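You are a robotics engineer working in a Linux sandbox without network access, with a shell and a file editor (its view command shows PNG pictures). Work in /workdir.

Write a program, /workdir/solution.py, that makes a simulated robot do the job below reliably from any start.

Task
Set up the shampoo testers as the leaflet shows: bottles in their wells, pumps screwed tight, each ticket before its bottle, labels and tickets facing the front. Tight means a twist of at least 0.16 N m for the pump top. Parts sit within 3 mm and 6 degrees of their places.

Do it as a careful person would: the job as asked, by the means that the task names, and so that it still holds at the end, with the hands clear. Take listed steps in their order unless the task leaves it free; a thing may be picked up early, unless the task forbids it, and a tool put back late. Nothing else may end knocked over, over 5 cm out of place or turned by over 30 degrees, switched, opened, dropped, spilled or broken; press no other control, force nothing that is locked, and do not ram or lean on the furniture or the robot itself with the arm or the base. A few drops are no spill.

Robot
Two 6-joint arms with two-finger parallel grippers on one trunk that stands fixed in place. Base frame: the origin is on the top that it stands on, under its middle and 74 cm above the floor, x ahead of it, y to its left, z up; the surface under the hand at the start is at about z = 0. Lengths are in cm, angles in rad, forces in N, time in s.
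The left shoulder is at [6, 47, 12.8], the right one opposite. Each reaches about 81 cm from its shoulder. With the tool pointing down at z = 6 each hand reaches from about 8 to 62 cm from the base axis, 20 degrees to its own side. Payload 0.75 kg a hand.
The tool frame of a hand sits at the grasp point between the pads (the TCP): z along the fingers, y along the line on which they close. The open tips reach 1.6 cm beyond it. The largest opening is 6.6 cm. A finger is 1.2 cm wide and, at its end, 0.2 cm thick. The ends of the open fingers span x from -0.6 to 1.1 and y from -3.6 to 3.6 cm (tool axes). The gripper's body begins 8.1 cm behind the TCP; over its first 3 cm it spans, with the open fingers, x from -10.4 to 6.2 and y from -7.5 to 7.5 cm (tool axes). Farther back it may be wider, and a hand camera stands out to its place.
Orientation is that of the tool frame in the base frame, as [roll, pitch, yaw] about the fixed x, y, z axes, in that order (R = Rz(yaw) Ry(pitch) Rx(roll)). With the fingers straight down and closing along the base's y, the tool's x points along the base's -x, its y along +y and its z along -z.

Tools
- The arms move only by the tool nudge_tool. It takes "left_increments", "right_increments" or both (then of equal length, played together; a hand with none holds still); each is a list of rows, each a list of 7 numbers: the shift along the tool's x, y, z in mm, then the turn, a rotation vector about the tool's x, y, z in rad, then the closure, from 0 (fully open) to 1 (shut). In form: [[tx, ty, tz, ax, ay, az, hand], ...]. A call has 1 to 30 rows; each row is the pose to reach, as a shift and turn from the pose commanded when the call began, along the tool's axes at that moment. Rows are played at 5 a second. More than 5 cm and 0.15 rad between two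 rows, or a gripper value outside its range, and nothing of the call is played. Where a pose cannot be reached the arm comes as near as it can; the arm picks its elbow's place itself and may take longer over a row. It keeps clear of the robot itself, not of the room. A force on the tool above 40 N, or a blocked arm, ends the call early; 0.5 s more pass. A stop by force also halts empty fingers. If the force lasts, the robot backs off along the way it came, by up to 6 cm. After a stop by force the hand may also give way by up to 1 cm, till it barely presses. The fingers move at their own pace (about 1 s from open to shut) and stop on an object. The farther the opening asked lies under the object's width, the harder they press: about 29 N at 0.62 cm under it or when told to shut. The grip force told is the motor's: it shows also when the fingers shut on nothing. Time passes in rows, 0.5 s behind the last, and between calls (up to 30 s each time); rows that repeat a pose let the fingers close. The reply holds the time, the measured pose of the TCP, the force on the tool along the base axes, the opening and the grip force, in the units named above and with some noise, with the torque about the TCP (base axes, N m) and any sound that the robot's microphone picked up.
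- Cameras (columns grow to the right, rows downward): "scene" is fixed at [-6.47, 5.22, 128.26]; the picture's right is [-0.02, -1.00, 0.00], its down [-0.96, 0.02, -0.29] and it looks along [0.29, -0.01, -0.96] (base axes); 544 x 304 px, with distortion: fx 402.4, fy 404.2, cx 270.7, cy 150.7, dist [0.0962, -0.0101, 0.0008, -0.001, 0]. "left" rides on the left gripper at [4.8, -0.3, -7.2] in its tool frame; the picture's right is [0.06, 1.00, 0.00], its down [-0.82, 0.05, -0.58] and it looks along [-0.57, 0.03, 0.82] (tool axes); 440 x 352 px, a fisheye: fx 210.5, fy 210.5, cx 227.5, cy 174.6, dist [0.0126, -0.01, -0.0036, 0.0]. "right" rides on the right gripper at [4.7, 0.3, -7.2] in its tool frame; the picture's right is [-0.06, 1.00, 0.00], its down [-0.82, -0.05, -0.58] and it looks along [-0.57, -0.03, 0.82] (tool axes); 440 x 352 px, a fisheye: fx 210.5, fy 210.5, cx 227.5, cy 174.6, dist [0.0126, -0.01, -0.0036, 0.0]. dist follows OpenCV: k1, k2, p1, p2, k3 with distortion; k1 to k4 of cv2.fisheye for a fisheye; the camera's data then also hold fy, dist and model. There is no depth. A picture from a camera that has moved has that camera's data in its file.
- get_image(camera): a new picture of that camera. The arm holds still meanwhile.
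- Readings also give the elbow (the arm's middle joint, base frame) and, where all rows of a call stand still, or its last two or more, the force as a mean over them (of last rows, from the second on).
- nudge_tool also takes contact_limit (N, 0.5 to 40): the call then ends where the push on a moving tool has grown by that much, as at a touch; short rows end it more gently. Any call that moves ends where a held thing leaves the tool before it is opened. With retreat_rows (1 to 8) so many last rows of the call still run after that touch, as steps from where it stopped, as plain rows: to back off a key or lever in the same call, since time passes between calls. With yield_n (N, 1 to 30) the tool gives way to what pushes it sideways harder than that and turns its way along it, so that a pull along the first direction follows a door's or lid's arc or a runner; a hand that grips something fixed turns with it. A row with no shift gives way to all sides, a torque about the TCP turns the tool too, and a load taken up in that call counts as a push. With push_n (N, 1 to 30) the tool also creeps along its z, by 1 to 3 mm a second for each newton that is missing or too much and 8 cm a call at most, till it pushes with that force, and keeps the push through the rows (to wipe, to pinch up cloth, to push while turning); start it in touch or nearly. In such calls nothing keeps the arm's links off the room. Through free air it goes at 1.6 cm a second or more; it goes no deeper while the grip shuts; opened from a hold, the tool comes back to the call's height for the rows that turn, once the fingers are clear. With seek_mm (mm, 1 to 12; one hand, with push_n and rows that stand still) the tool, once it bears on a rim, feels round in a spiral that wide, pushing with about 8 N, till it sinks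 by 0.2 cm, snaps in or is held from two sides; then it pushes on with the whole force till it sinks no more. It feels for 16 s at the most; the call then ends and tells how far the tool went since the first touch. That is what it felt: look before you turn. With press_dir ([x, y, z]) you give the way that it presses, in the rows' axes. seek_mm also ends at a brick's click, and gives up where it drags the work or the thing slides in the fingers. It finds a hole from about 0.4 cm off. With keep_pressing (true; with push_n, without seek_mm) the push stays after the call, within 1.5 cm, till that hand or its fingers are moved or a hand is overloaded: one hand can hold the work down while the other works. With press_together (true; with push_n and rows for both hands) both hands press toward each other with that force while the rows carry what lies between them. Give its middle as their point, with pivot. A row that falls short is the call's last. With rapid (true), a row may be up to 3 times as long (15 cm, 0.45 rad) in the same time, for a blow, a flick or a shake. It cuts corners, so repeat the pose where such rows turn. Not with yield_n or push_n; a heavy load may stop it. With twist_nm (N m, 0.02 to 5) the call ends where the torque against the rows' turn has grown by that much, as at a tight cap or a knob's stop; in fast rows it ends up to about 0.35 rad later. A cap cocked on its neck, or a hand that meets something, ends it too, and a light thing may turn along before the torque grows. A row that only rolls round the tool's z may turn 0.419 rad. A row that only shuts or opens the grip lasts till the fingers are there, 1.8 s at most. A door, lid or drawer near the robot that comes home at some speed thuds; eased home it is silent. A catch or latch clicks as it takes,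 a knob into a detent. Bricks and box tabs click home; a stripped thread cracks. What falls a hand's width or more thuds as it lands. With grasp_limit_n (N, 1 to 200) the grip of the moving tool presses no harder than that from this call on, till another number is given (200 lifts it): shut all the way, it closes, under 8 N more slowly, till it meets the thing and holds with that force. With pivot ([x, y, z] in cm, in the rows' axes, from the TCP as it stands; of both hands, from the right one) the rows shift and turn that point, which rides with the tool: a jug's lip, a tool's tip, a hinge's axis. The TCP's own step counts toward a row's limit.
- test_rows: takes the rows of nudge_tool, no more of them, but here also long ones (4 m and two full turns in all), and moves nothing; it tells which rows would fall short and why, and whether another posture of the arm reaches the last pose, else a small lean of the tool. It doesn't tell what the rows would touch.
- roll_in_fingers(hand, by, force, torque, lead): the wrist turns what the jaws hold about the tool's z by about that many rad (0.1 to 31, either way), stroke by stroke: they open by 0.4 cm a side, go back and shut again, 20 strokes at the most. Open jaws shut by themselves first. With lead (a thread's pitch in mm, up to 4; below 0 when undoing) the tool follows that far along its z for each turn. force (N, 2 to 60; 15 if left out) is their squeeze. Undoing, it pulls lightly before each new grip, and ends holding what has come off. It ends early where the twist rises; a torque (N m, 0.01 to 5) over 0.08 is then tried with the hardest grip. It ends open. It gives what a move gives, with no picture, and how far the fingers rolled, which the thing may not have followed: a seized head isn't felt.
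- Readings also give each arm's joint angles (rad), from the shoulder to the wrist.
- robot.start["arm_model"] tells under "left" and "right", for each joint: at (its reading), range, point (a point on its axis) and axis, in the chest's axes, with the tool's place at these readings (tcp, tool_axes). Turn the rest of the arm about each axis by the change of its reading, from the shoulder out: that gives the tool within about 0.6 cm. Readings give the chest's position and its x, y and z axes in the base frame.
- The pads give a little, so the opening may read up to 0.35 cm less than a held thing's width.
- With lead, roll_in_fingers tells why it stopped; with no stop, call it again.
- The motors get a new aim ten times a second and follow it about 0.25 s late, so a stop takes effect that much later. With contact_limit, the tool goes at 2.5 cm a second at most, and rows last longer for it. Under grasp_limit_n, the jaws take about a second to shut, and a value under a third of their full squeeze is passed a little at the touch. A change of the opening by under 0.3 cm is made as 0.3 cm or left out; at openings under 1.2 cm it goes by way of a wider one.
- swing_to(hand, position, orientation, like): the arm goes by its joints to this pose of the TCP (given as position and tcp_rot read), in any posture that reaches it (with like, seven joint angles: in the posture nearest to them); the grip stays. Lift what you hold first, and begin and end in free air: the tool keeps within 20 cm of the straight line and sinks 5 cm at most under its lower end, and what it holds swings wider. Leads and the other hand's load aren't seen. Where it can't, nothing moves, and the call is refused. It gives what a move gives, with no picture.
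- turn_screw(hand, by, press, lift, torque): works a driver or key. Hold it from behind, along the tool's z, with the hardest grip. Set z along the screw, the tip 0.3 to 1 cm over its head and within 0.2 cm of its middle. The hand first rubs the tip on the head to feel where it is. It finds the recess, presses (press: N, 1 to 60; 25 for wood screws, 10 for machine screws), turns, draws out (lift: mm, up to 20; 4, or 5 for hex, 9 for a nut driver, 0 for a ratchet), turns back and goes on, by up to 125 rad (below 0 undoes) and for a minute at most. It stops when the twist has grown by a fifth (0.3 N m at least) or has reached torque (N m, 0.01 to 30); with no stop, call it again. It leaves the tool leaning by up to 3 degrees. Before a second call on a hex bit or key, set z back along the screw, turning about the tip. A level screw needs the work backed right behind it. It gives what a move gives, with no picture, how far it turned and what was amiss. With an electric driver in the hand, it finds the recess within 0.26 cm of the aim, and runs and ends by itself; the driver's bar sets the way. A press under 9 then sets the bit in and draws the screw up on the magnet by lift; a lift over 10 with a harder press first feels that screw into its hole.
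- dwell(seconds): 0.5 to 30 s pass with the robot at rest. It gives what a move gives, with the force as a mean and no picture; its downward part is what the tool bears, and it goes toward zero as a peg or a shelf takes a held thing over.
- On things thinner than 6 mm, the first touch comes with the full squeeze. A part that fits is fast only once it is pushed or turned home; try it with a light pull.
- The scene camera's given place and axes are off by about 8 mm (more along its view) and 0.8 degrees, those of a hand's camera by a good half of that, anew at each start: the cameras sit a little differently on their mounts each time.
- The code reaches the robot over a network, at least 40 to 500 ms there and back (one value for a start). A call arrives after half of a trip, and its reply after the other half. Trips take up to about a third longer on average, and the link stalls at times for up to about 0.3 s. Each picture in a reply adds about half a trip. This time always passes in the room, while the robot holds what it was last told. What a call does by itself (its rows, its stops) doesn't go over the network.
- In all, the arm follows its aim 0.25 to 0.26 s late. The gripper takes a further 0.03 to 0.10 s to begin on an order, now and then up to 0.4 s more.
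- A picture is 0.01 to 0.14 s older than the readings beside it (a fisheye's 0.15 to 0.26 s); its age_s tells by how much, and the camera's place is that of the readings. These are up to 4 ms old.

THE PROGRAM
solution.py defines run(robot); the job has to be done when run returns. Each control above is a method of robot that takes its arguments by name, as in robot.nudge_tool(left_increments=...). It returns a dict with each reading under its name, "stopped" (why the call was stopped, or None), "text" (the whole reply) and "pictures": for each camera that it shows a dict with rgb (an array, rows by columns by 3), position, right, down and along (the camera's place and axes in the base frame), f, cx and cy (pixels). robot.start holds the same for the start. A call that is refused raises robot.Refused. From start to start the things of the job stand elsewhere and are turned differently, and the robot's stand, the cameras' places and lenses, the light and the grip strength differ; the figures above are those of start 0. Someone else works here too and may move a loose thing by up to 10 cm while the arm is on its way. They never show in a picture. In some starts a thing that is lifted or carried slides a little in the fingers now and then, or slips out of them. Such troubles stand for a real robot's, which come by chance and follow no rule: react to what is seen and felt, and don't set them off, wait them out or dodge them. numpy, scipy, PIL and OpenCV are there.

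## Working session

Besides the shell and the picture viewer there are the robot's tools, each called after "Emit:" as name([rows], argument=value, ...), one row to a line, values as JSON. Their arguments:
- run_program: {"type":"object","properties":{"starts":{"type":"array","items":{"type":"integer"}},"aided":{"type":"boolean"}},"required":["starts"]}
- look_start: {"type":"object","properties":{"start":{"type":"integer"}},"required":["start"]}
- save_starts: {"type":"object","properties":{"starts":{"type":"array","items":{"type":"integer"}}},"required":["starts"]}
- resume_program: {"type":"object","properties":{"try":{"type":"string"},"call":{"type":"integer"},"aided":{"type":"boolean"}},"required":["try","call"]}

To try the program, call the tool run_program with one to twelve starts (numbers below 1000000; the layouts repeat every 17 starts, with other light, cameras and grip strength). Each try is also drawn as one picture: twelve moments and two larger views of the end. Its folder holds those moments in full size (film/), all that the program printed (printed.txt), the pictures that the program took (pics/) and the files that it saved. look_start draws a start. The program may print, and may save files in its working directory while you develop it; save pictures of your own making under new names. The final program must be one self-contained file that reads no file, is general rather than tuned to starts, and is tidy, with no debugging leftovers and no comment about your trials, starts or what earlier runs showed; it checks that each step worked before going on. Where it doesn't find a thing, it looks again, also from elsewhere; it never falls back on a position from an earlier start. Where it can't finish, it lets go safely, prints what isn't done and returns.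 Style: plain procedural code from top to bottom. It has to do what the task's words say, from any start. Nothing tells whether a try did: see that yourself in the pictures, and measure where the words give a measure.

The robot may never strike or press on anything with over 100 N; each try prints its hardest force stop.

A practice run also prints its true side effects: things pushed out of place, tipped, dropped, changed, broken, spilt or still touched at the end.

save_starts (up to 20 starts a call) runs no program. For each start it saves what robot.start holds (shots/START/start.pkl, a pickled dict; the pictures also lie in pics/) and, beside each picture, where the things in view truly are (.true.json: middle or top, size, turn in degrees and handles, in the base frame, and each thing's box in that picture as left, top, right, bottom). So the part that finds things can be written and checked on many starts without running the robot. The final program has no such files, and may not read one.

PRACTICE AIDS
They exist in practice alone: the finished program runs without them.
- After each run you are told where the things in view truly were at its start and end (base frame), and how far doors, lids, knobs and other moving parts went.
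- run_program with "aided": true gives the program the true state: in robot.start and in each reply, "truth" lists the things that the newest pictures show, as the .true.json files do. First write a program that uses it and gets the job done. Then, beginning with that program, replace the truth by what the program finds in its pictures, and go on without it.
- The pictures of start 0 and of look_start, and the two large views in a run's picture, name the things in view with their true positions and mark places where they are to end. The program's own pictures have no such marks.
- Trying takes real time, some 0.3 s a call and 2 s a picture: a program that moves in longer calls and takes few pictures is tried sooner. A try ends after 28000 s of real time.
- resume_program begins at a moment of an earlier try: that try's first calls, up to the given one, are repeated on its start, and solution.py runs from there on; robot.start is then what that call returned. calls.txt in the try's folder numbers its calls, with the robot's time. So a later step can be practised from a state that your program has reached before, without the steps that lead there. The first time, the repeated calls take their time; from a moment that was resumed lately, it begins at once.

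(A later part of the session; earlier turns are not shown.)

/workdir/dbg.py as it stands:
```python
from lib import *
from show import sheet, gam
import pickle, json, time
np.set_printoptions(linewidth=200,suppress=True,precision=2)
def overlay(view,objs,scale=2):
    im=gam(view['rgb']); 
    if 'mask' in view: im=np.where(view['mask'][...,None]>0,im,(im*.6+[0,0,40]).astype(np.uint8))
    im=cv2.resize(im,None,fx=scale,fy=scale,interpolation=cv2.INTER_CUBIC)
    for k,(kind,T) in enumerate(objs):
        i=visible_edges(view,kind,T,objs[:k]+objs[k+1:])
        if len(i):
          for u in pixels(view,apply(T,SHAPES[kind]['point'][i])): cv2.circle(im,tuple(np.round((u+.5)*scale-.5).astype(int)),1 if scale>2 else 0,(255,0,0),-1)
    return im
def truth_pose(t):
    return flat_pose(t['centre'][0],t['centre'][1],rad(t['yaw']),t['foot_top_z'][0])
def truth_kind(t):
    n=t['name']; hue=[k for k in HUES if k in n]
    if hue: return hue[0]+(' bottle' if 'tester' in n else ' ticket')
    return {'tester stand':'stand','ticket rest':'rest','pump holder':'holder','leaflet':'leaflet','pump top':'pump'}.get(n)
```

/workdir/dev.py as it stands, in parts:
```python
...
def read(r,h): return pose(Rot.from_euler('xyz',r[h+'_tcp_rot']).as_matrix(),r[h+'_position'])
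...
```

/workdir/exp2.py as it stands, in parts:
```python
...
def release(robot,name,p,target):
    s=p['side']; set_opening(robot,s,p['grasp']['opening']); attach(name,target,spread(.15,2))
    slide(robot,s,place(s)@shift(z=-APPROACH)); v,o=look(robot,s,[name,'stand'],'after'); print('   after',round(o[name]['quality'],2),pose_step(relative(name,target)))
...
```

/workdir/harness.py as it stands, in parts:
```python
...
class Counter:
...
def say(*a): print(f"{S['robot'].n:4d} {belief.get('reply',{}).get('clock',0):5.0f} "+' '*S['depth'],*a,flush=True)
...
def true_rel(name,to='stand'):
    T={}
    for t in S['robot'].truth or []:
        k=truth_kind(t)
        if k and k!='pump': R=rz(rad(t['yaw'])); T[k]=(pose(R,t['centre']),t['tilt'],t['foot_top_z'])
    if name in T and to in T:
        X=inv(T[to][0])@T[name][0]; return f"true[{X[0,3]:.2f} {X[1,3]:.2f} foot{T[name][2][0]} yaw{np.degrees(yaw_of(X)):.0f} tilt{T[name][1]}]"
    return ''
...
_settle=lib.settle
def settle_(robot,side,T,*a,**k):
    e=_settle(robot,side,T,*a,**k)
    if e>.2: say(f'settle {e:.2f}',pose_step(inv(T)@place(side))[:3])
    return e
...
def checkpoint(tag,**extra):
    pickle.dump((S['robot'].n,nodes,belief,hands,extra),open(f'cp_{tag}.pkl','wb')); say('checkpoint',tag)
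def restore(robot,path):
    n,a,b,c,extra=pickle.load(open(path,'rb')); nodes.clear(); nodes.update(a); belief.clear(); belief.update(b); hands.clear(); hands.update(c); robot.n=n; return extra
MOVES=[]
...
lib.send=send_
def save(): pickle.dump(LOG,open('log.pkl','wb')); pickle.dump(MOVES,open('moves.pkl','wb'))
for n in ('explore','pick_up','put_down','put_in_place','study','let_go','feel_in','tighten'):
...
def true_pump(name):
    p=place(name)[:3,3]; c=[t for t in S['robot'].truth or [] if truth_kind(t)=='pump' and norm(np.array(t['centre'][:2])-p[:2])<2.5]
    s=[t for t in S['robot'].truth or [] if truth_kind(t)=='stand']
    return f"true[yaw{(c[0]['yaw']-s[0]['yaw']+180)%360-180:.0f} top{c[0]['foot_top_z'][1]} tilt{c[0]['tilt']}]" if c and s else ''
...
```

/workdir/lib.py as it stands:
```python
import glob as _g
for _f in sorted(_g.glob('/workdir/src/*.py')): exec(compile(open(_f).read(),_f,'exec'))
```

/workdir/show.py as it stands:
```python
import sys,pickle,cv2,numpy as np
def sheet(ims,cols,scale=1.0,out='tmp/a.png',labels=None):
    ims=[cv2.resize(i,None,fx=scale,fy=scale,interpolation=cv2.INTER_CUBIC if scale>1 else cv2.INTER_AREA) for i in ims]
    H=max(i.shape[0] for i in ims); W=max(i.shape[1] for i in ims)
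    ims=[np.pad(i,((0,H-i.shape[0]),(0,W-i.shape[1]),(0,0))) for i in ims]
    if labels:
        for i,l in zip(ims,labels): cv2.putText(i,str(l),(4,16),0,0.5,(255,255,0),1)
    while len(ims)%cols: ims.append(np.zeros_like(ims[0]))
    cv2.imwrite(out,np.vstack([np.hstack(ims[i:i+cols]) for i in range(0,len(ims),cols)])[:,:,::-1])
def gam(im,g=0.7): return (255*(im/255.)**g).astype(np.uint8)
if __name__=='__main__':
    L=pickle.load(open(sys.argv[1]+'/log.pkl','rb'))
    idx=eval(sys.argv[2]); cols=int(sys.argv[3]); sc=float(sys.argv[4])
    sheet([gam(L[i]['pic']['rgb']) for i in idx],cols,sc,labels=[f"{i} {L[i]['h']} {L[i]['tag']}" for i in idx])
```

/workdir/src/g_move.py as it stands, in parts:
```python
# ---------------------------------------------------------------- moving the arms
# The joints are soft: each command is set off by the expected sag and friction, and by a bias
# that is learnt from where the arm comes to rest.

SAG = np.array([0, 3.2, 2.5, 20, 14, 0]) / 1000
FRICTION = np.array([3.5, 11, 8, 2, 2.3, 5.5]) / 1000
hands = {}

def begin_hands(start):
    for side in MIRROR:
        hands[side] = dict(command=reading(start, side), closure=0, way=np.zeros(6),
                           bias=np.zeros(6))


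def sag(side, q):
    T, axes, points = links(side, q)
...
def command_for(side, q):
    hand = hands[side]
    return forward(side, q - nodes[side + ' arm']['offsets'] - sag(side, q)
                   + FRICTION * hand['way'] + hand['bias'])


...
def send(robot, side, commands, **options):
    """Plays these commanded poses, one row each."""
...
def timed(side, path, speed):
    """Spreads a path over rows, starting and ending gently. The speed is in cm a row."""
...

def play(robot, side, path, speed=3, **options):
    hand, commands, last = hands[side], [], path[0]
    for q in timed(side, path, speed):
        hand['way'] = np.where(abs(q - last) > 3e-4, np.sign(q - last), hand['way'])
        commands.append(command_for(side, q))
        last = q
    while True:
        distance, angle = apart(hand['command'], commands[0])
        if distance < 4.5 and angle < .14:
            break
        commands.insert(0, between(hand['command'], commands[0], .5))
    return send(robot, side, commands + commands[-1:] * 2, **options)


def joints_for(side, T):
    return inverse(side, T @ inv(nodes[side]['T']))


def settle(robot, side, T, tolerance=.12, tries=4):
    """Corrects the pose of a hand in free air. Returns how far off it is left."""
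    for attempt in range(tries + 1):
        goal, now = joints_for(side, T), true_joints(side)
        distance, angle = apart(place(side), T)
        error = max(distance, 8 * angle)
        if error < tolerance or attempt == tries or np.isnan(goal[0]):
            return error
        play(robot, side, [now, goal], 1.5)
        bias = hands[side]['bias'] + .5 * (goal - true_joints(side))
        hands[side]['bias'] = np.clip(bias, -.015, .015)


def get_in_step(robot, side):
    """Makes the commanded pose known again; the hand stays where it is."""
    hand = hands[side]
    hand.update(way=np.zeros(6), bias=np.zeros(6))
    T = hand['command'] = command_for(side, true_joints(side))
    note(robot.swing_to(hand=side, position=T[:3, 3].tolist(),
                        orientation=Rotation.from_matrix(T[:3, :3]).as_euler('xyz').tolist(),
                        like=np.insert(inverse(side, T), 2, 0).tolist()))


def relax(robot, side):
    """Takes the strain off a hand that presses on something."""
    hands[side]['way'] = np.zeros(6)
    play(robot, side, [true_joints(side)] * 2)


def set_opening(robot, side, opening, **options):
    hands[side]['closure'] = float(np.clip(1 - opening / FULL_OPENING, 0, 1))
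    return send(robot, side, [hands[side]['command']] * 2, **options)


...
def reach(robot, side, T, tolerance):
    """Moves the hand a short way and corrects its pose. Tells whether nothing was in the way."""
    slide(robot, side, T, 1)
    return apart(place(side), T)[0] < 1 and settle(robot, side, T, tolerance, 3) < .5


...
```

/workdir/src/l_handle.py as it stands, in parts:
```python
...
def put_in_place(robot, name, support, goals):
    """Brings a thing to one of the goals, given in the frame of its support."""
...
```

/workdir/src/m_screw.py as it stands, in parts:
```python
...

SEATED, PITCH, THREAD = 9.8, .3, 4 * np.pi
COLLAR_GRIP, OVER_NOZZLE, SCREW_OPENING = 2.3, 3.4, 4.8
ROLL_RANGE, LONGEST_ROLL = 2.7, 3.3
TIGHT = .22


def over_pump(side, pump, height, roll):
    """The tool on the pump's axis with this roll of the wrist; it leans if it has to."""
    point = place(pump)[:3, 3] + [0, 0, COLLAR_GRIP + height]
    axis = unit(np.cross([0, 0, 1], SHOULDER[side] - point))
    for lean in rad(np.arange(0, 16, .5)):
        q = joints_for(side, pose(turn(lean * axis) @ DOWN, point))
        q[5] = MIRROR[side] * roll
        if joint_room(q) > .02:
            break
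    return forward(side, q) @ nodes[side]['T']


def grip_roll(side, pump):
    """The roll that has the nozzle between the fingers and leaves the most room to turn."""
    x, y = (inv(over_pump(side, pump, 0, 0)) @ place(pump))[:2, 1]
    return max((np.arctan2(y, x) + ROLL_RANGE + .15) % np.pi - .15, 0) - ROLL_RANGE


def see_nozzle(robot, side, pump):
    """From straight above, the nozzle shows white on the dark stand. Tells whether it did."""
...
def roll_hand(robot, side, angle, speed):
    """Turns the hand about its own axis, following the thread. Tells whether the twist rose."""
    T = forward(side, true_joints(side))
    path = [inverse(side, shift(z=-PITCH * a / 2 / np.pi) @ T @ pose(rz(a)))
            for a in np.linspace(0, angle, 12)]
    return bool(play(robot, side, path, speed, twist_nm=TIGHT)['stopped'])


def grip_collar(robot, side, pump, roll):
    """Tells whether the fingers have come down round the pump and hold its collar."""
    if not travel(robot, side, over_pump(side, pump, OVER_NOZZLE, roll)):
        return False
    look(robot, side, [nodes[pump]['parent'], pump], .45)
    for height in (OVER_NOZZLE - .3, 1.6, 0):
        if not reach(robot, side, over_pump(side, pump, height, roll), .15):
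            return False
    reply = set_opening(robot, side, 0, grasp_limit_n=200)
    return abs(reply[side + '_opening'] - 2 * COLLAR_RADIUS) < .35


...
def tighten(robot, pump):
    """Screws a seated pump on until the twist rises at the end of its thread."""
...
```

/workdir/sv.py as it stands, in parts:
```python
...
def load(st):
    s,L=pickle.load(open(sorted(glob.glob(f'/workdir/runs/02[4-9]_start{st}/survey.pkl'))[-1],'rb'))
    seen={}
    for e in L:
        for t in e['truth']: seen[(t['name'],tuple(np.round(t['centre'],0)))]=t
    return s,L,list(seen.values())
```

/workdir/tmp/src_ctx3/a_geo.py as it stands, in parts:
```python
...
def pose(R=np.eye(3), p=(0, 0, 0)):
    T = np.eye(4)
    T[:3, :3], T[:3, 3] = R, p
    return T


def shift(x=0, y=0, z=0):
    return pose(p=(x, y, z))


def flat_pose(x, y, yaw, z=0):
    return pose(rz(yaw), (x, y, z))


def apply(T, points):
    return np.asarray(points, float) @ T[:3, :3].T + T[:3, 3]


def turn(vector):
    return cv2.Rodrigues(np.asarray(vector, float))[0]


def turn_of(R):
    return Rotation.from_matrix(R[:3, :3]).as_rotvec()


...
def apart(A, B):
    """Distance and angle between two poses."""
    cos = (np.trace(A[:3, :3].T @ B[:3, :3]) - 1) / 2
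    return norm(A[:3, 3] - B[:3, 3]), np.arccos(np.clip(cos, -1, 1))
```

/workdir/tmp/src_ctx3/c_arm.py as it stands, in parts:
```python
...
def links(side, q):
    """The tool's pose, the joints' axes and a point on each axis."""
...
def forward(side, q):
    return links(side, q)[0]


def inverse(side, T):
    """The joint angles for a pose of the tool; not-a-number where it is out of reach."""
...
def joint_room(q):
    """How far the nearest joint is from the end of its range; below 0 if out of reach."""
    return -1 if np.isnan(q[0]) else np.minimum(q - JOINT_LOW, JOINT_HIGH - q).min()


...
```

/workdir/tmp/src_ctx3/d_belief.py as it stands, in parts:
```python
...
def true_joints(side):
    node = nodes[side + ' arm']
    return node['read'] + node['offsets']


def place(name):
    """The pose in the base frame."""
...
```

```bash
cd /workdir; cat > t24.py <<'E'
from lib import *
import pickle,sys
np.set_printoptions(linewidth=220,suppress=True,precision=0,sign=' ')
M=pickle.load(open(sys.argv[1]+'/moves.pkl','rb'))
f=lambda v:' '.join(f'{x*1000:4.0f}' for x in v)
for e in M[int(sys.argv[2]):int(sys.argv[3])]:
    s=e['side']; dev=e['after']-e['cmd'][-1]-e['sag']; d=(forward(s,e['after'])-forward(s,e['cmd'][-1]+e['sag']))[:3,3]
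    print(e['n'],e['who'][1][:6].ljust(6),f"q2 {e['after'][2]:.2f} | dcmd",f((e['cmd'][-1]-e['last'])[:5]),'| dq',f((e['after']-e['before'])[:5]),'| dev',f(dev[:5]),'|',' '.join(f'{x:5.2f}' for x in d))
E
python t24.py runs/032_start17 2 50
```

```text
506 slide  q2 0.43 | dcmd   -0   -1    2    0   -0 | dq   -0    2   -3    0    1 | dev    4  -22   17   -2   -8 | -0.20  0.00  0.77
507 <modul q2 0.43 | dcmd    0    0    0    0    0 | dq   -0    1   -2    0    1 | dev    3  -21   16   -2   -8 | -0.19  0.00  0.77
508 <modul q2 0.41 | dcmd    0   -2   -4   -0    6 | dq   -1    6  -15    0   12 | dev    3  -14    4   -2   -2 | -0.15  0.01  0.69
509 <modul q2 0.40 | dcmd    0   -1   -4   -0    6 | dq    1    6  -18   -1   14 | dev    4   -7   -9   -3    7 | -0.15  0.03  0.66
510 <modul q2 0.39 | dcmd    0   -1   -5   -0    6 | dq   -0    1   -8    0    4 | dev    3   -5  -12   -3    5 | -0.10  0.08  0.66
511 <modul q2 0.39 | dcmd    0   -1   -5   -0    6 | dq   -1   -2    3    1    4 | dev    3   -6   -4   -2    3 | -0.12  0.04  0.46
512 <modul q2 0.40 | dcmd    0   -1   -5   -0    6 | dq    0   -4    8   -2   -6 | dev    3   -9   10   -4   -9 | -0.06  0.09  0.22
513 <modul q2 0.38 | dcmd    0   -1   -6   -0    7 | dq    0   13  -22   -0   15 | dev    3    5   -6   -4   -1 | -0.04  0.15 -0.08
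514 <modul q2 0.39 | dcmd    0   -0   -6   -0    7 | dq   -1   -9   12    0   -1 | dev    3   -4   13   -3   -8 | -0.06  0.07 -0.12
515 <modul q2 0.36 | dcmd    0   -0   -7   -0    7 | dq    0   -0  -29   -0   21 | dev    3   -4  -10   -4    5 | -0.10  0.03  0.54
516 <modul q2 0.38 | dcmd   -0    0    7    0   -7 | dq   -0   -0   23    0  -21 | dev    2   -5    6   -3   -9 | -0.01  0.11  0.10
517 <modul q2 0.38 | dcmd   -0    0    6    0   -7 | dq    0    2    1    0   -2 | dev    2   -3    1   -3   -4 | -0.04  0.08  0.13
518 <modul q2 0.39 | dcmd   -0    1    6    0   -7 | dq   -0   -9    6   -0   -3 | dev    2  -12    1   -4   -0 | -0.10 -0.02  0.66
519 <modul q2 0.39 | dcmd   -0    1    5    0   -6 | dq    0    7    0    0   -2 | dev    3   -6   -4   -3    4 | -0.12 -0.00  0.47
520 <modul q2 0.39 | dcmd   -0    1    5    0   -6 | dq   -0    0   -1   -0   -0 | dev    2   -7  -10   -3   10 | -0.14 -0.05  0.69
521 <modul q2 0.39 | dcmd   -0    1    5    0   -6 | dq   -0   -0    4   -0   -8 | dev    2   -8  -11   -3    8 | -0.10 -0.03  0.80
522 <modul q2 0.39 | dcmd   -0    1    4    0   -6 | dq   -1   10    1    0   -9 | dev    2    0  -14   -3    4 |  0.01  0.07  0.41
523 <modul q2 0.43 | dcmd   -0    2    4    0   -6 | dq   -0   -7   33    1  -21 | dev    2   -8   14   -2  -11 | -0.03  0.05  0.03
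524 slide  q2 0.45 | dcmd    7  -53   43    0  -27 | dq    0  -31   24   -2  -14 | dev   -5   14   -5   -4    2 |  0.36 -0.16 -0.68
525 settle q2 0.46 | dcmd   -0    0  -16   -0    0 | dq   -0  -16    7    2  -14 | dev   -6   -1   18   -2  -12 |  0.32 -0.20 -0.49
526 settle q2 0.44 | dcmd    1   28   -5   -0   12 | dq    1   12  -16    0   18 | dev   -6  -17    8   -2   -5 |  0.26 -0.29  0.74
527 settle q2 0.47 | dcmd    1   -0   19   -0   -7 | dq    0    5   25    1  -10 | dev   -7  -12   15   -1   -8 |  0.28 -0.29  0.23
528 settle q2 0.41 | dcmd    1  -25  -26   -4    7 | dq    2  -11  -54   -5   27 | dev   -5    3  -13   -2   11 |  0.23 -0.27  0.21
529 slide  q2 0.47 | dcmd   -0   55    6    6   12 | dq    1   25   52    4  -18 | dev   -4  -28   33   -4  -19 |  0.18 -0.28  0.60
530 settle q2 0.44 | dcmd   -7    0  -16   -0    0 | dq   -0    7  -31   -0   14 | dev    3  -20   19   -4   -5 | -0.18 -0.11  0.60
531 settle q2 0.42 | dcmd   -1    2   -7    0    3 | dq    0   11  -15    4    1 | dev    4  -11   11   -1   -7 | -0.19  0.11  0.29
532 settle q2 0.40 | dcmd   -1  -26    0   -6    2 | dq   -0   -4  -20   -6   17 | dev    4   12   -9   -1    8 | -0.17  0.14 -0.42
533 settle q2 0.42 | dcmd   -1   -2   26    6  -11 | dq   -2   -2   20    5  -11 | dev    3   12  -16   -2    7 | -0.06  0.15 -0.23
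534 slide  q2 0.44 | dcmd    0  -32   27   -5  -23 | dq   -0  -23   23   -5  -19 | dev    3   21  -20   -3   11 | -0.03  0.15 -0.63
535 settle q2 0.45 | dcmd    7    0   -0    4    0 | dq    0   -2    2    3   -0 | dev   -4   20  -18   -3   11 |  0.29 -0.12 -0.60
536 settle q2 0.43 | dcmd    0   -4    1    0   -2 | dq   -0    4  -20   -0   14 | dev   -4   28  -39   -4   27 |  0.28 -0.18 -0.44
537 slide  q2 0.43 | dcmd    0   46  -37    0   19 | dq    0    3    4    2  -11 | dev   -4  -16    2   -2   -3 |  0.21 -0.21  0.88
538 settle q2 0.43 | dcmd   -0    0   -0   -4    0 | dq    0    2   -2   -5    5 | dev   -4  -14   -0   -3    2 |  0.19 -0.27  0.84
539 settle q2 0.44 | dcmd    0    7   -3    6    5 | dq    1    4    9    6   -1 | dev   -4  -18   12   -3   -4 |  0.15 -0.27  0.65
540 settle q2 0.42 | dcmd   -7    5   -8   -5    6 | dq    0   10  -17   -7   12 | dev    4  -12    3   -5    2 | -0.18 -0.01  0.62
541 slide  q2 0.45 | dcmd   -0  -53   44    6  -27 | dq   -1  -25   28    8  -25 | dev    3   15  -13   -3    4 | -0.02  0.20 -0.51
542 settle q2 0.44 | dcmd   -0    0   -0   -4    5 | dq    0    1   -3   -0   11 | dev    4   16  -15    1   10 | -0.15  0.18 -0.48
543 settle q2 0.46 | dcmd   -0   -3    2   -2   -9 | dq    0   -9   14   -4  -22 | dev    4   11   -3   -2   -2 | -0.07  0.22 -0.53
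544 settle q2 0.44 | dcmd   -0   23  -22    5   11 | dq   -1    3  -22    4   23 | dev    4   -9   -3   -3    9 | -0.24 -0.07  0.59
545 settle q2 0.45 | dcmd    0  -22   21   -5   -9 | dq   -0   -0    8   -0  -12 | dev    3   13  -16    3    7 | -0.11  0.23 -0.27
546 slide  q2 0.41 | dcmd    0   52  -42   -1   28 | dq   -0   34  -39   -5   33 | dev    2   -5  -13   -1   12 | -0.15 -0.02  0.68
547 settle q2 0.43 | dcmd    7  -22   16    4   -5 | dq    0   -4   22   -0  -16 | dev   -4   13   -7   -5    0 |  0.36 -0.12 -0.50
548 settle q2 0.41 | dcmd    0    0  -20    1    8 | dq    0  -14  -16    2   15 | dev   -4   -1   -3   -5    7 |  0.21 -0.29  0.14
549 settle q2 0.45 | dcmd    0   29   20    0   -8 | dq    0    7   41    1  -30 | dev   -4  -23   17   -4  -15 |  0.27 -0.18  0.83
550 settle q2 0.44 | dcmd    0    3  -32   -4   16 | dq   -0   -0  -14   -1   16 | dev   -5  -26   35   -0  -15 |  0.09 -0.33  0.45
551 slide  q2 0.82 | dcmd    0 -246  431    0 -193 | dq    0 -206  380   -2 -169 | dev   -4   16  -15   -2    9 |  0.32 -0.06 -0.39
552 <modul q2 0.82 | dcmd    0    0    0    0    0 | dq    1   -1    1   -2   -0 | dev   -4   15  -15   -4    9 |  0.31 -0.07 -0.38
553 <modul q2 0.82 | dcmd    0    2  -10    0    8 | dq    0   -3    2   -0    0 | dev   -3   11   -3   -4    1 |  0.26 -0.12 -0.51
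```

```bash
cd /workdir; python t24.py runs/032_start17 50 125 | sed -n '1,9p;18,75p' | cut -c1-140
```

```text
554 <modul q2 0.81 | dcmd    0    2  -10    0    8 | dq    0    0   -9    0   12 | dev   -3    9   -2   -4    5 |  0.19 -0.18 -0.45
555 <modul q2 0.81 | dcmd    0    2  -10    0    8 | dq   -0   -1   -3    0    4 | dev   -3    6    5   -4    2 |  0.15 -0.22 -0.50
556 <modul q2 0.79 | dcmd    0    2  -10    0    8 | dq    0    1  -15   -0   14 | dev   -3    4   -0   -4    7 |  0.13 -0.24 -0.27
557 <modul q2 0.79 | dcmd    0    2  -11    0    8 | dq    0   -1  -10   -0    6 | dev   -3    2    1   -4    5 |  0.14 -0.23 -0.14
558 <modul q2 0.77 | dcmd    0    2  -11    0    9 | dq   -0    0  -12    0   10 | dev   -3   -0   -0   -4    6 |  0.12 -0.24  0.01
559 <modul q2 0.76 | dcmd    0    2  -11   -0    9 | dq    0   -1  -18   -0   12 | dev   -3   -4   -7   -4    9 |  0.13 -0.24  0.42
560 <modul q2 0.76 | dcmd    0    3  -11   -0    9 | dq    0   -0   -1   -0    1 | dev   -3   -7    4   -4    2 |  0.11 -0.25  0.26
561 <modul q2 0.75 | dcmd    0   -3   11    0   -9 | dq    0    1   -3   -0    1 | dev   -3   -3  -10   -4   12 |  0.13 -0.23  0.47
562 <modul q2 0.75 | dcmd    0   -2   11    0   -9 | dq    0   -0    2   -0  -12 | dev   -3   -1  -19   -4    9 |  0.25 -0.06  0.66
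571 settle q2 0.78 | dcmd   -1   -1    9    0   -8 | dq   -0   -0    4   -0   -8 | dev    6    2  -15   -6    8 | -0.13  0.19  0.35
572 settle q2 0.79 | dcmd   -1   -1    7    1   -4 | dq   -2    2    8    0   -5 | dev    5    4  -13   -6    6 | -0.07  0.19  0.18
573 slide  q2 0.86 | dcmd   -1  -12   56    1  -44 | dq   -1   -7   69    0  -54 | dev    5   10   -0   -6   -4 | -0.06  0.20 -0.51
574 settle q2 0.84 | dcmd   -0   -0  -16   -0    5 | dq   -1    1  -16    2   17 | dev    5   10    0   -4    8 | -0.22  0.02 -0.60
575 settle q2 0.86 | dcmd    7   -4   19   -5   -8 | dq    0   -5   18   -1  -18 | dev   -2    9   -0   -0   -1 |  0.14 -0.03 -0.47
576 settle q2 0.85 | dcmd   -0   -1  -22   -0   10 | dq   -0   -8   -9   -2    3 | dev   -2    2   13   -2   -8 |  0.10 -0.14 -0.52
577 settle q2 0.84 | dcmd    0   25   -2    5    4 | dq   -0    8  -10    2   14 | dev   -2  -15    5   -4    3 |  0.05 -0.30  0.66
578 slide  q2 0.78 | dcmd    0   21  -64   -0   42 | dq    0   20  -60    1   37 | dev   -2  -16    9   -3   -2 |  0.04 -0.27  0.61
579 slide  q2 0.87 | dcmd    3  -52   98   -4  -57 | dq    1  -27   87   -0  -58 | dev   -5    9   -2    1   -3 |  0.27 -0.05 -0.40
580 settle q2 0.87 | dcmd   -0   -0  -16   -0    5 | dq    0   -3    1   -5    4 | dev   -5    5   15   -4   -3 |  0.17 -0.32 -0.77
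581 settle q2 0.85 | dcmd    1   22   -3    5    1 | dq    0    5  -13    4    6 | dev   -6  -13    5   -5    2 |  0.22 -0.37  0.53
582 slide  q2 0.84 | dcmd    4  -22  -28   -5   27 | dq    6   -2  -17   -4   22 | dev   -4    6   16   -3   -4 |  0.15 -0.29 -0.86
583 settle q2 0.84 | dcmd   -7   22   -0    4    0 | dq   -0   -0    0    5   -9 | dev    3  -16   16   -3  -13 | -0.13 -0.00  0.40
584 settle q2 0.84 | dcmd   -0    1   -4   -5    6 | dq    0   -1    1   -4   11 | dev    3  -17   20   -1   -8 | -0.28 -0.11  0.30
585 settle q2 0.83 | dcmd   -0    1   -4    5    1 | dq    0    1   -2    3    1 | dev    4  -18   23   -3   -7 | -0.31 -0.15  0.24
586 settle q2 0.81 | dcmd   -0    1   -3   -5    0 | dq   -1    6  -23   -4   13 | dev    3  -12    3   -3    6 | -0.25 -0.10  0.57
587 slide  q2 0.86 | dcmd   -4  -24   52    6  -40 | dq   -1   -6   53    1  -50 | dev    7    6    4   -7   -4 | -0.16  0.19 -0.41
588 settle q2 0.86 | dcmd   -0   22  -16   -0    5 | dq   -0    0   -8    1    8 | dev    6  -16   11   -6   -1 | -0.32 -0.05  0.52
589 settle q2 0.86 | dcmd   -2    1    0    1    0 | dq   -3   -0    1    5   -2 | dev    5  -17   12   -2   -3 | -0.33 -0.02  0.56
590 settle q2 0.85 | dcmd   -0    1   -0   -6    1 | dq    0    2   -3   -3    3 | dev    6  -16   10    0   -1 | -0.38  0.02  0.58
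591 slide  q2 1.44 | dcmd   -1 -376  591   -0 -219 | dq   -2 -359  582   -3 -222 | dev    5    6    1   -3   -4 | -0.08  0.16 -0.28
592 <modul q2 1.44 | dcmd    0    0    0    0    0 | dq   -0   -1    1    0   -0 | dev    4    5    2   -3   -4 | -0.08  0.14 -0.28
593 <modul q2 1.44 | dcmd    0   -1   -6    0    6 | dq   -0    0   -1    0    5 | dev    4    6    6   -2   -6 | -0.12  0.09 -0.48
594 <modul q2 1.43 | dcmd    0   -1   -6    0    6 | dq    0    0   -2   -0   11 | dev    5    7   10   -3   -2 | -0.23 -0.04 -0.66
595 <modul q2 1.43 | dcmd    0   -0   -6    0    6 | dq   -3   -2   -1    1    5 | dev    2    5   15   -2   -3 | -0.18 -0.18 -0.73
596 <modul q2 1.42 | dcmd    0   -0   -6    0    6 | dq   -0    0  -10    0    8 | dev    1    6   11   -2   -1 | -0.13 -0.14 -0.64
597 <modul q2 1.41 | dcmd    0   -0   -6    0    7 | dq    0    0  -12   -0   10 | dev    2    7    5   -2    2 | -0.09 -0.08 -0.49
598 <modul q2 1.41 | dcmd    0   -0   -6    0    7 | dq   -0   -2   -3    0    5 | dev    1    5    9   -2   -0 | -0.12 -0.11 -0.53
599 <modul q2 1.40 | dcmd    0   -0   -6    0    7 | dq   -0    1   -8    0    7 | dev    1    6    7   -2    1 | -0.08 -0.10 -0.52
600 <modul q2 1.39 | dcmd    0   -0   -6    0    7 | dq    0   -0   -6    0    8 | dev    1    7    7   -2    2 | -0.10 -0.12 -0.54
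601 <modul q2 1.39 | dcmd    0    0    6   -0   -7 | dq    0   -1    1   -0   -6 | dev    1    5    2   -2    3 | -0.05 -0.04 -0.30
602 <modul q2 1.40 | dcmd    0    0    6   -0   -7 | dq   -0   -1    1   -0   -7 | dev    1    4   -3   -2    2 |  0.02  0.04 -0.07
603 <modul q2 1.40 | dcmd    0    0    6   -0   -7 | dq   -1    1   -1   -0   -6 | dev    1    4  -10   -2    3 |  0.13  0.14  0.15
604 <modul q2 1.40 | dcmd    0    0    6   -0   -7 | dq   -0    1    5    0   -5 | dev    0    4  -11   -2    5 |  0.13  0.13  0.16
605 <modul q2 1.41 | dcmd    0    0    6   -0   -6 | dq   -1   -1    5    2   -5 | dev   -0    3  -13   -0    6 |  0.12  0.13  0.25
606 <modul q2 1.41 | dcmd    0    0    6   -0   -6 | dq   -0   -1    7   -0   -9 | dev   -0    2  -11   -0    4 |  0.14  0.14  0.27
607 <modul q2 1.42 | dcmd    0    1    6   -0   -6 | dq    0   -1   12   -0  -11 | dev   -0    1   -5   -0   -1 |  0.09  0.10  0.14
608 <modul q2 1.43 | dcmd    0    1    6   -0   -6 | dq   -1   -0    7   -0   -6 | dev   -1   -0   -4   -0   -0 |  0.09  0.05  0.13
609 slide  q2 1.40 | dcmd    8   24  -52   -0   38 | dq    3   10  -35   -2   34 | dev   -6  -14   13   -2   -5 |  0.07 -0.39  0.25
610 settle q2 1.39 | dcmd   -0  -22   -0    4    0 | dq    1    1   -8   -0   10 | dev   -5    8    5   -6    5 |  0.17 -0.32 -0.57
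611 settle q2 1.39 | dcmd    2   -1   19    1   -8 | dq    2   -2    4    1  -10 | dev   -4    8  -10   -6    3 |  0.39 -0.03 -0.07
612 settle q2 1.40 | dcmd    1   -1    1    1    6 | dq   -0   -1    3    2    1 | dev   -5    8   -8   -5   -3 |  0.43  0.00 -0.10
613 slide  q2 1.42 | dcmd  -12   -1   32    0  -35 | dq   -2   -1   27    2  -27 | dev    4    8  -12   -3    5 |  0.02  0.27  0.02
614 settle q2 1.43 | dcmd   -0   -0   -0   -4    0 | dq    0   -0    5   -3   -5 | dev    5    8   -7   -2   -0 | -0.01  0.27 -0.14
615 settle q2 1.42 | dcmd   -1   -0  -17    4    6 | dq   -3   -1   -5    4    7 | dev    3    7    5   -2    0 | -0.14 -0.00 -0.49
616 settle q2 1.43 | dcmd    7   23   18   -6   -6 | dq    1    0   11   -3  -11 | dev   -3  -15   -2    1   -5 |  0.16 -0.03  0.78
617 settle q2 1.43 | dcmd   -0    0  -20   -0    9 | dq   -0    0   -5   -1   12 | dev   -4  -15   13    0   -2 | -0.08 -0.37  0.28
618 slide  q2 1.39 | dcmd    3   -1  -28   -0   26 | dq    1    3  -35   -3   30 | dev   -6  -11    6   -3    3 |  0.10 -0.41  0.30
619 settle q2 1.40 | dcmd   -0  -22   16    4   -5 | dq    0   -1    2    5   -5 | dev   -5   10   -8   -2    3 |  0.34 -0.04 -0.20
620 slide  q2 1.43 | dcmd    5   -7   38   -5  -32 | dq    5   -7   38   -5  -33 | dev   -5   10   -8   -2    2 |  0.33 -0.01 -0.18
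621 slide  q2 1.40 | dcmd    1   -2  -44    4   35 | dq   -0   -1  -32    0   40 | dev   -6   11    4   -5    7 |  0.22 -0.36 -0.67
622 settle q2 1.41 | dcmd   -0   -0   16   -0   -5 | dq    1   -3    6   -0   -9 | dev   -6    8   -7   -5    2 |  0.39 -0.10 -0.16
623 settle q2 1.41 | dcmd    1    0    0    1   -0 | dq    1   -0    1   -0   -0 | dev   -5    8   -6   -7    2 |  0.38 -0.10 -0.15
624 slide  q2 1.42 | dcmd  -10   32   17    2  -26 | dq   -1   14    9    5  -22 | dev    5  -10  -14   -4    6 | -0.01  0.22  0.90
625 settle q2 1.42 | dcmd   -0  -22   -0   -4    0 | dq    0    0    1   -4    1 | dev    5   12  -13   -3    7 |  0.00  0.27 -0.16
626 settle q2 1.42 | dcmd   -1   -2    3    5   -3 | dq   -1   -2    4    5   -5 | dev    5   12  -13   -3    5 |  0.00  0.30 -0.16
627 settle q2 1.43 | dcmd   -1   -1    1   -6   -0 | dq   -1   -2    4   -3   -3 | dev    5   11  -10   -1    3 | -0.04  0.32 -0.19
```

```bash
cd /workdir; cat truth.py | head -20; python - <<'E'
from dbg import *
import glob
for s in range(17):
    f=glob.glob(f'shots/{s}/pics/*scene*.true.json')+glob.glob(f'shots/{s}/*scene*.true.json')
    t=json.load(open(f[0])); t=t if isinstance(t,list) else t.get('things',t)
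    st=[x for x in t if x['name']=='tester stand'][0]; T=flat_pose(*st['centre'][:2],rad(st['yaw']))
    print(s,[round(float(min(norm(apply(T,[k*9.5,1.75,0])[:2]-SHOULDER[a][:2]) for a in MIRROR)),1) for k in (-1,0,1)],end=' ; ')
print()
for q2 in (.4,.5,.6,.7):
    r=np.sqrt(UPPER_ARM**2+FOREARM**2+2*UPPER_ARM*FOREARM*np.cos(q2-ELBOW_KINK))
    print(q2,[round(float(np.sqrt(r*r-(12.6+20*np.cos(rad(l))-12.8)**2)+20*np.sin(rad(l))),1) for l in (0,2,4,6,8,10,12)])
E
```

```text
import json
def truth(i):
    d={}
    out=[]
    for c in ('scene','left','right'):
        for t in json.load(open(f'shots/{i}/pics/000_{c}.true.json'))['things']:
            k=(t['name'],tuple(t['centre']))
            if k not in d:
                d[k]=1; out.append(t)
    return out
if __name__=='__main__':
    import collections
    by=collections.defaultdict(list)
    for i in range(17):
        for t in truth(i):
            by[t['name']].append((i,t))
    for n,l in by.items():
        print(n,l[0][1]['size'], [k for k in l[0][1] if k not in('name','centre','size','yaw','tilt','foot_top_z','box')])
        if 'ticket' in n and 'rest' not in n: continue
        print('   '+' | '.join(f"{i}:{t['centre']} {t['yaw']:.0f}"+(f" t{t['tilt']}" if t['tilt'] else '') for i,t in l))
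0 [52.8, 58.5, 51.0] ; 1 [55.3, 50.3, 45.3] ; 2 [43.6, 50.5, 57.7] ; 3 [42.4, 50.3, 46.7] ; 4 [40.0, 48.0, 51.1] ; 5 [44.1, 52.3, 53.0] ; 6 [43.2, 48.4, 54.8] ; 7 [35.4, 40.7, 47.3] ; 8 [40.1, 47.6, 55.6] ; 9 [33.7, 39.1, 45.8] ; 10 [40.0, 46.6, 54.0] ; 11 [43.8, 49.4, 56.0] ; 12 [48.8, 54.3, 46.5] ; 13 [40.3, 47.3, 55.1] ; 14 [49.7, 56.0, 51.0] ; 15 [46.0, 52.5, 44.4] ; 16 [39.4, 45.8, 53.2] ; 
0.4 [56.9, 57.6, 58.4, 59.1, 59.8, 60.5, 61.2]
0.5 [56.5, 57.2, 57.9, 58.7, 59.4, 60.1, 60.8]
0.6 [56.0, 56.7, 57.4, 58.1, 58.8, 59.6, 60.3]
0.7 [55.3, 56.0, 56.7, 57.4, 58.1, 58.8, 59.6]
```

```bash
cd /workdir; python - <<'E'
p='/workdir/src/g_move.py'; s=open(p).read()
s=s.replace("""# The joints are soft: each command is set off by the expected sag and friction, and by a bias
# that is learnt from where the arm comes to rest.
""","""# The joints are soft: each command is set off by the expected sag, and by the friction against
# the way in which a joint is driven. Friction and a bias are learnt from where the arm rests.
""")
s=s.replace("FRICTION = np.array([3.5, 11, 8, 2, 2.3, 5.5]) / 1000\n","FRICTION = np.array([4, 11, 9, 2.5, 3, 5.5]) / 1000\n")
s=s.replace("""                           bias=np.zeros(6))


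def sag""","""                           bias=np.zeros(6), friction=FRICTION)


def sag""")
s=s.replace("+ FRICTION * hand['way']","+ hand['friction'] * hand['way']")
a=s.index('def settle('); b=s.index('def get_in_step')
s=s[:a]+'''def settle(robot, side, T, tolerance=.12, tries=4):
    """Corrects the pose of a hand in free air. Returns how far off it is left.

    Only the joints that matter are driven; the others rest in the middle of their friction."""
    hand = hands[side]
    for attempt in range(tries + 1):
        now, H = true_joints(side), place(side)
        miss = np.r_[(T - H)[:3, 3], 8 * turn_of(T[:3, :3] @ H[:3, :3].T)]
        if norm(miss) < tolerance or attempt == tries:
            return norm(miss)
        _, axes, points = links(side, now)
        J = np.c_[np.cross(axes, H[:3, 3] - points), 8 * axes].T
        step = np.linalg.solve(J.T @ J + 9 * np.eye(6), J.T @ miss)
        step *= abs(step) * norm(J, axis=0) > .25 * norm(miss)
        hand['way'] = np.sign(step)
        send(robot, side, [command_for(side, now + step)] * 3)
        short = np.clip(now + step - true_joints(side), -.008, .008)
        hand['friction'] = np.clip(hand['friction'] + .35 * short * hand['way'], FRICTION / 2,
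                                   2 * FRICTION)
        hand['bias'] = np.clip(hand['bias'] + .35 * short, -.012, .012)


'''+s[b:]
s=s.replace('''def play(robot, side, path, speed=3, **options):
    hand, commands, last = hands[side], [], path[0]
    for q in timed(side, path, speed):
        hand['way'] = np.where(abs(q - last) > 3e-4, np.sign(q - last), hand['way'])
''','''def play(robot, side, path, speed=3, driven=1, **options):
    hand, commands, last = hands[side], [], path[0]
    for q in timed(side, path, speed):
        hand['way'] = driven * np.where(abs(q - last) > 3e-4, np.sign(q - last), hand['way'])
''')
s=s.replace('''    hands[side]['way'] = np.zeros(6)
    play(robot, side, [true_joints(side)] * 2)
''','''    play(robot, side, [true_joints(side)] * 2, driven=0)
''')
open(p,'w').write(s)
p='/workdir/src/m_screw.py'; s=open(p).read()
s=s.replace('''    for lean in rad(np.arange(0, 16, .5)):
        q = joints_for(side, pose(turn(lean * axis) @ DOWN, point))
        q[5] = MIRROR[side] * roll
        if joint_room(q) > .02:
            break
''','''    for lean in rad(np.arange(0, 18, .25)):
        q = joints_for(side, pose(turn(lean * axis) @ DOWN, point))
        if q[2] > BENT_ELBOW:
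            break
    q[5] = MIRROR[side] * roll
''')
s=s.replace("TIGHT = .22\n","BENT_ELBOW, TIGHT = .56, .22\n")
s=s.replace("COLLAR_GRIP, OVER_NOZZLE, SCREW_OPENING = 2.3, 3.4, 4.8","COLLAR_GRIP, OVER_NOZZLE, SCREW_OPENING = 2.1, 3.8, 4.8")
s=s.replace('''    path = [inverse(side, shift(z=-PITCH * a / 2 / np.pi) @ T @ pose(rz(a)))
            for a in np.linspace(0, angle, 12)]
    return bool(play(robot, side, path, speed, twist_nm=TIGHT)['stopped'])''','''    path = [inverse(side, shift(z=-.1 * a) @ T @ pose(rz(a))) for a in np.linspace(0, angle, 12)]
    return bool(play(robot, side, path, speed, driven=0, twist_nm=TIGHT)['stopped'])''')
s=s.replace("SEATED, PITCH, THREAD = 9.8, .3, 4 * np.pi","SEATED, THREAD = 9.8, 4 * np.pi")
s=s.replace('''    for height in (OVER_NOZZLE - .3, 1.6, 0):
        if not reach(robot, side, over_pump(side, pump, height, roll), .15):
            return False
''','''    for height, tolerance in ((OVER_NOZZLE - .6, .4), (0, .18)):
        if not reach(robot, side, over_pump(side, pump, height, roll), tolerance):
            return False
''')
s=s.replace('''"""Turns the hand about its own axis, following the thread. Tells whether the twist rose."""''','''"""Turns the hand about its own axis, bearing down a little. Tells whether the twist rose."""''')
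open(p,'w').write(s)
p='/workdir/src/g_move.py'; s=open(p).read()
s=s.replace("apart(place(side), T)[0] < 1 and settle(robot, side, T, tolerance, 3) < .5","apart(place(side), T)[0] < 1.3 and settle(robot, side, T, tolerance, 5) < .5")
open(p,'w').write(s)
p='/workdir/harness.py'; s=open(p).read()
s=s.replace("hands.update(c); robot.n=n;","hands.update(c); [h.setdefault('friction',FRICTION) for h in hands.values()]; robot.n=n;")
s=s.replace("""    e=_settle(robot,side,T,*a,**k)
    if e>.2: say(f'settle {e:.2f}',""","""    n=robot.n; e=_settle(robot,side,T,*a,**k); SETTLES.append((e,robot.n-n,true_joints(side)[2]))
    if e>.25: say(f'settle {e:.2f}',""")
s=s.replace("LOG=[];","LOG=[]; SETTLES=[];")
s=s.replace("def save(): ","def save(): A=np.array(SETTLES+[(0,0,0)]); print('settles',len(A),'err pct',np.percentile(A[:,0],[50,75,90,100]),'calls',A[:,1].mean().round(1),{s:(hands[s]['friction']*1000).round() for s in hands}); ")
open(p,'w').write(s)
E
cat > solution.py <<'E'
import sys; sys.path.insert(0,'/workdir')
from harness import *
def run(robot):
    robot=Counter(robot)
    try:
        order=restore(robot,'/workdir/runs/031_start17/cp_seated2.pkl')['order']
        for p,h in list(zip(PUMPS,order))[1:]:
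            ok=lib.put_in_place(robot,p,h+' bottle',[shift(z=SEATED)@pose(rz(a)) for a in rad(np.arange(0,360,15))])
            checkpoint('seated'+p[-1],order=order)
            if not ok or not lib.tighten(robot,p): break
            say('TIGHT',lib.see_nozzle(robot,'left' if h=='fig' else 'right',p))
        checkpoint('pumps',order=order)
    finally: save(); print('\n'*1500)
E
```

```text
(no output)
```

Emit:
resume_program(try="031_start17", call=503, aided=true)

```text
start 17: the program ran to its end; ended at 1413 s after 236 calls; force stops 0; side effects: none; picture: runs/033_start17/film.png
truly, at the start (base frame, cm): tester stand middle [40.1, -0.7, 1.7], turned -93.0 degrees; wild fig tester middle [33.3, 19.0, 5.3], turned -68.0 degrees; wild fig ticket middle [28.6, -0.1, 3.1], turned -93.0 degrees; olive leaf tester middle [46.2, 30.6, 5.3], turned -146.0 degrees; olive leaf ticket middle [28.2, -7.5, 3.1], turned -93.0 degrees; almond tester middle [23.0, 23.1, 5.3], turned 60.0 degrees; almond ticket middle [29.1, 7.4, 3.1], turned -93.0 degrees; pump top middle [23.0, 3.6, 1.3], turned -50.0 degrees; pump top middle [22.5, -19.7, 1.3], turned -175.0 degrees; pump top middle [29.2, -15.6, 0.8], turned 51.0 degrees; ticket rest middle [28.6, -0.1, 1.1], turned -93.0 degrees; pump holder middle [39.7, -24.3, 4.9], turned -93.0 degrees; leaflet middle [61.2, 10.6, 13.3], turned -92.0 degrees; lane divider middle [36.5, 42.0, 5.9], turned 0.0 degrees; divider rest middle [36.5, 42.0, 1.5], turned 0.0 degrees
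truly, at the end (base frame, cm): tester stand middle [40.1, -0.7, 1.7], turned -93.0 degrees; wild fig tester middle [42.5, 8.6, 6.1], turned -99.0 degrees; wild fig ticket middle [28.8, 0.0, 3.1], turned -93.0 degrees; olive leaf tester middle [41.9, -0.8, 6.1], turned -98.0 degrees; olive leaf ticket middle [28.4, -7.5, 3.1], turned -93.0 degrees; almond tester middle [41.4, -10.2, 6.1], turned -94.0 degrees; almond ticket middle [29.2, 7.5, 3.1], turned -93.0 degrees; pump top middle [41.6, -9.6, 8.2], turned 156.0 degrees; pump top middle [42.3, -1.4, 7.6], turned 34.0 degrees; pump top middle [43.1, 8.3, 7.6], turned 59.0 degrees; new bud box middle [28.0, 53.2, 3.8], turned 86.0 degrees; lane divider middle [36.5, 42.0, 5.9], turned 0.0 degrees; new bud box middle [36.8, 53.2, 3.8], turned -93.0 degrees; divider rest middle [36.5, 42.0, 1.5], turned 0.0 degrees; new bud box middle [45.6, 53.2, 3.8], turned -82.0 degrees; pump holder middle [39.7, -24.3, 4.9], turned -93.0 degrees
49 est[9.38 1.66 13.46 yaw-108 tilt1] 
 664  1245    look#21 pump 3:80/37 almond b:72/49 est[9.24 1.56 13.47 yaw-108 tilt2] 
 665  1247    lower 1.2 -> True 0.81 Fz 2.3
 666  1250    lower 0 -> False 0.77 Fz 8.3
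 671  1256    look#22 pump 3:27/48! est[-0.20 0.19 10.57 yaw-108 tilt1] 
 671  1256    lose pump 3 -> None 
 674  1261   look#23 stand:71/180 
 677  1267   look#24 stand:73/189 
 681  1278   look#25 stand:86/125 
 684  1285   look#26 stand:85/202 
 684  1285   find pump 3 -> False 
 685  1289   go_to off 0.70 [ 0.67 -0.06 -0.22]
 687  1290   look#27 stand:84/179 
 690  1297   look#28 stand:66/214 
 694  1306   look#29 stand:85/162 
 697  1313   look#30 stand:77/115 
 697  1313   find pump 3 -> False 
 739  1413   find pump 3 -> False (4s)
 739  1413  put_in_place -> False 
 739  1413  checkpoint seated3
 739  1413  checkpoint pumps
settles 21 err pct [0.13 0.2  0.28 0.37] calls 1.7 {'left': array([ 4., 11.,  9.,  2.,  3.,  6.]), 'right': array([ 5., 10.,  8.,  1.,  2.,  4.])}
```

```bash
cd /workdir; grep -v -e 'look#' -e '^$' runs/033_start17/printed.txt | cut -c1-170 | head -80
```

```text
 503   909  put_in_place pump 2 olive bottle
 503   909  checkpoint seated2
 503   909  tighten pump 2
 508   920   see_nozzle True [ 1.34  0.49 -6.  ] [ 0.03  0.03 10.  ] yaw-107 true[yaw-108 top14.0 tilt0]
 522   951   roll 3.00 did 2.99 False p [41.82 -1.04 13.18] F [3.4 3.3 3.7] M [-0.18  0.15  0.07] open 3.0 g 32.6
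 525   956   stroke 12.57 -> 2.99 False rel [ 0.03 -0.    9.96] yaw81 true[yaw81 top14.0 tilt0] true[-0.10 1.90 foot0.8 yaw-1 tilt0]
 528   960   see_nozzle True [1.27 0.59 0.  ] [ 0.03  0.03 10.  ] yaw81 true[yaw81 top14.0 tilt0]
 540   991   roll 3.14 did 3.13 False p [41.75 -0.91 12.93] F [1.1 2.1 0.4] M [-0.03  0.07  0.1 ] open 3.02 g 32.9
 543   996   stroke 9.57 -> 3.14 False rel [0.03 0.03 9.91] yaw-99 true[yaw-100 top13.8 tilt0] true[0.11 1.81 foot0.8 yaw-6 tilt0]
 546   999   see_nozzle True [1.33 0.52 3.  ] [0.02 0.03 9.92] yaw-96 true[yaw-100 top13.8 tilt0]
 551  1012   settle 0.37 [ 0.01 -0.15 -0.34]
 555  1028   roll 3.13 did 3.13 False p [41.76 -1.06 12.83] F [-0.1 -0.1  0.1] M [-0.04  0.05  0.1 ] open 3.02 g 33.2
 558  1033   stroke 6.44 -> 3.12 False rel [0.03 0.02 9.76] yaw86 true[yaw80 top13.7 tilt0] true[0.11 1.81 foot0.8 yaw-6 tilt0]
 561  1036   see_nozzle True [1.26 0.52 0.  ] [0.03 0.02 9.76] yaw86 true[yaw80 top13.7 tilt0]
 571  1064   roll 2.71 did 2.70 False p [41.57 -1.12 12.48] F [-5.4 -7.6 -5.1] M [ 0.05 -0.03  0.07] open 3.02 g 32.8
 574  1069   stroke 3.31 -> 2.71 False rel [0.04 0.02 9.61] yaw-69 true[yaw-77 top13.5 tilt0] true[0.00 1.90 foot0.8 yaw-5 tilt0]
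 577  1072   see_nozzle True [ 1.35  0.55 -3.  ] [0.03 0.02 9.56] yaw-72 true[yaw-77 top13.5 tilt0]
 582  1085   settle 0.28 [ 0.15 -0.08  0.2 ]
 589  1104   roll 1.10 did 1.10 False p [41.85 -1.09 12.59] F [-6.1 -8.7 -5.2] M [-0.03 -0.08  0.1 ] open 2.98 g 33.0
 592  1109   stroke 0.61 -> 1.10 False rel [0.04 0.03 9.42] yaw-134 true[yaw-137 top13.5 tilt0] true[0.01 1.80 foot0.8 yaw-3 tilt0]
 595  1116   see_nozzle True [1.36 0.47 0.  ] [0.05 0.03 9.48] yaw-134 true[yaw-137 top13.5 tilt0]
 605  1135   settle 0.36 [ 0.12 -0.14 -0.3 ]
 607  1144   roll 1.10 did 1.09 False p [41.79 -1.53 12.83] F [3.3 3.2 2.9] M [-0.36  0.26  0.09] open 2.98 g 33.3
 610  1149   stroke -0.49 -> 1.09 False rel [0.04 0.01 9.37] yaw163 true[yaw160 top13.4 tilt0] true[0.11 1.81 foot0.8 yaw-2 tilt0]
 613  1154   see_nozzle True [1.29 0.48 0.  ] [0.04 0.01 9.36] yaw163 true[yaw160 top13.4 tilt0]
 622  1173   STOP nudge_tool stopped in row 14 (right hand): the torque grew by the amount asked; the commanded pose is now the measured one
 623  1179   roll 1.10 did 0.57 True p [41.71 -1.27 12.52] F [ 4.3  5.5 -0.4] M [-0.11  0.02 -0.03] open 3.02 g 33.0
 626  1184   stroke -1.59 -> 0.57 True rel [0.03 0.02 9.32] yaw131 true[yaw127 top13.4 tilt0] true[0.01 1.80 foot0.8 yaw-5 tilt0]
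 629  1189  see_nozzle True [1.24 0.45 0.  ] [0.03 0.01 9.34] yaw131 true[yaw127 top13.4 tilt0]
 629  1189  TIGHT True
 629  1189  put_in_place pump 3 almond bottle
 629  1189   plan_move pump 3 -> <right tilt80 w3.1 c1.3 final> 
 629  1189   pick_up pump 3 <right tilt80 w3.1 c1.3 final>
 644  1211   put_down pump 3 <right tilt80 w3.1 c1.3 final>
 658  1239    lower 3.2 -> True 2.72 Fz 2.0
 665  1247    lower 1.2 -> True 0.81 Fz 2.3
 666  1250    lower 0 -> False 0.77 Fz 8.3
 671  1256    lose pump 3 -> None 
 684  1285   find pump 3 -> False 
 685  1289   go_to off 0.70 [ 0.67 -0.06 -0.22]
 697  1313   find pump 3 -> False 
 739  1413   find pump 3 -> False (4s)
 739  1413  put_in_place -> False 
 739  1413  checkpoint seated3
 739  1413  checkpoint pumps
settles 21 err pct [0.13 0.2  0.28 0.37] calls 1.7 {'left': array([ 4., 11.,  9.,  2.,  3.,  6.]), 'right': array([ 5., 10.,  8.,  1.,  2.,  4.])}
```

```bash
cd /workdir
cat > solution.py <<'E'
import sys; sys.path.insert(0,'/workdir')
from harness import *
def run(robot):
    robot=Counter(robot)
    try:
        order=restore(robot,'/workdir/runs/031_start17/cp_seated2.pkl')['order']
        side,pump='left','pump 1'
        set_opening(robot,side,SCREW_OPENING); lib.see_nozzle(robot,side,pump)
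        roll=grip_roll(side,pump); roll+=np.pi*(roll<-1)
        assert lib.grip_collar(robot,side,pump,roll)
        relax(robot,side); C=hands[side]['command']; q0=true_joints(side)[5]
        for a in list(np.arange(0,-.5,-.035))+list(np.arange(-.42,.15,.035)):
            r=lib.send(robot,side,[C@pose(rz(a))]*4)
            print(f"cmd {a:5.2f} did {MIRROR[side]*(true_joints(side)[5]-q0):6.3f} Mz {r[side+'_wrist_torque'][2]:5.2f}",true_pump(pump),true_rel('fig bottle')[-16:])
    finally: save(); print('\n'*1500)
E
```

```text
(no output)
```

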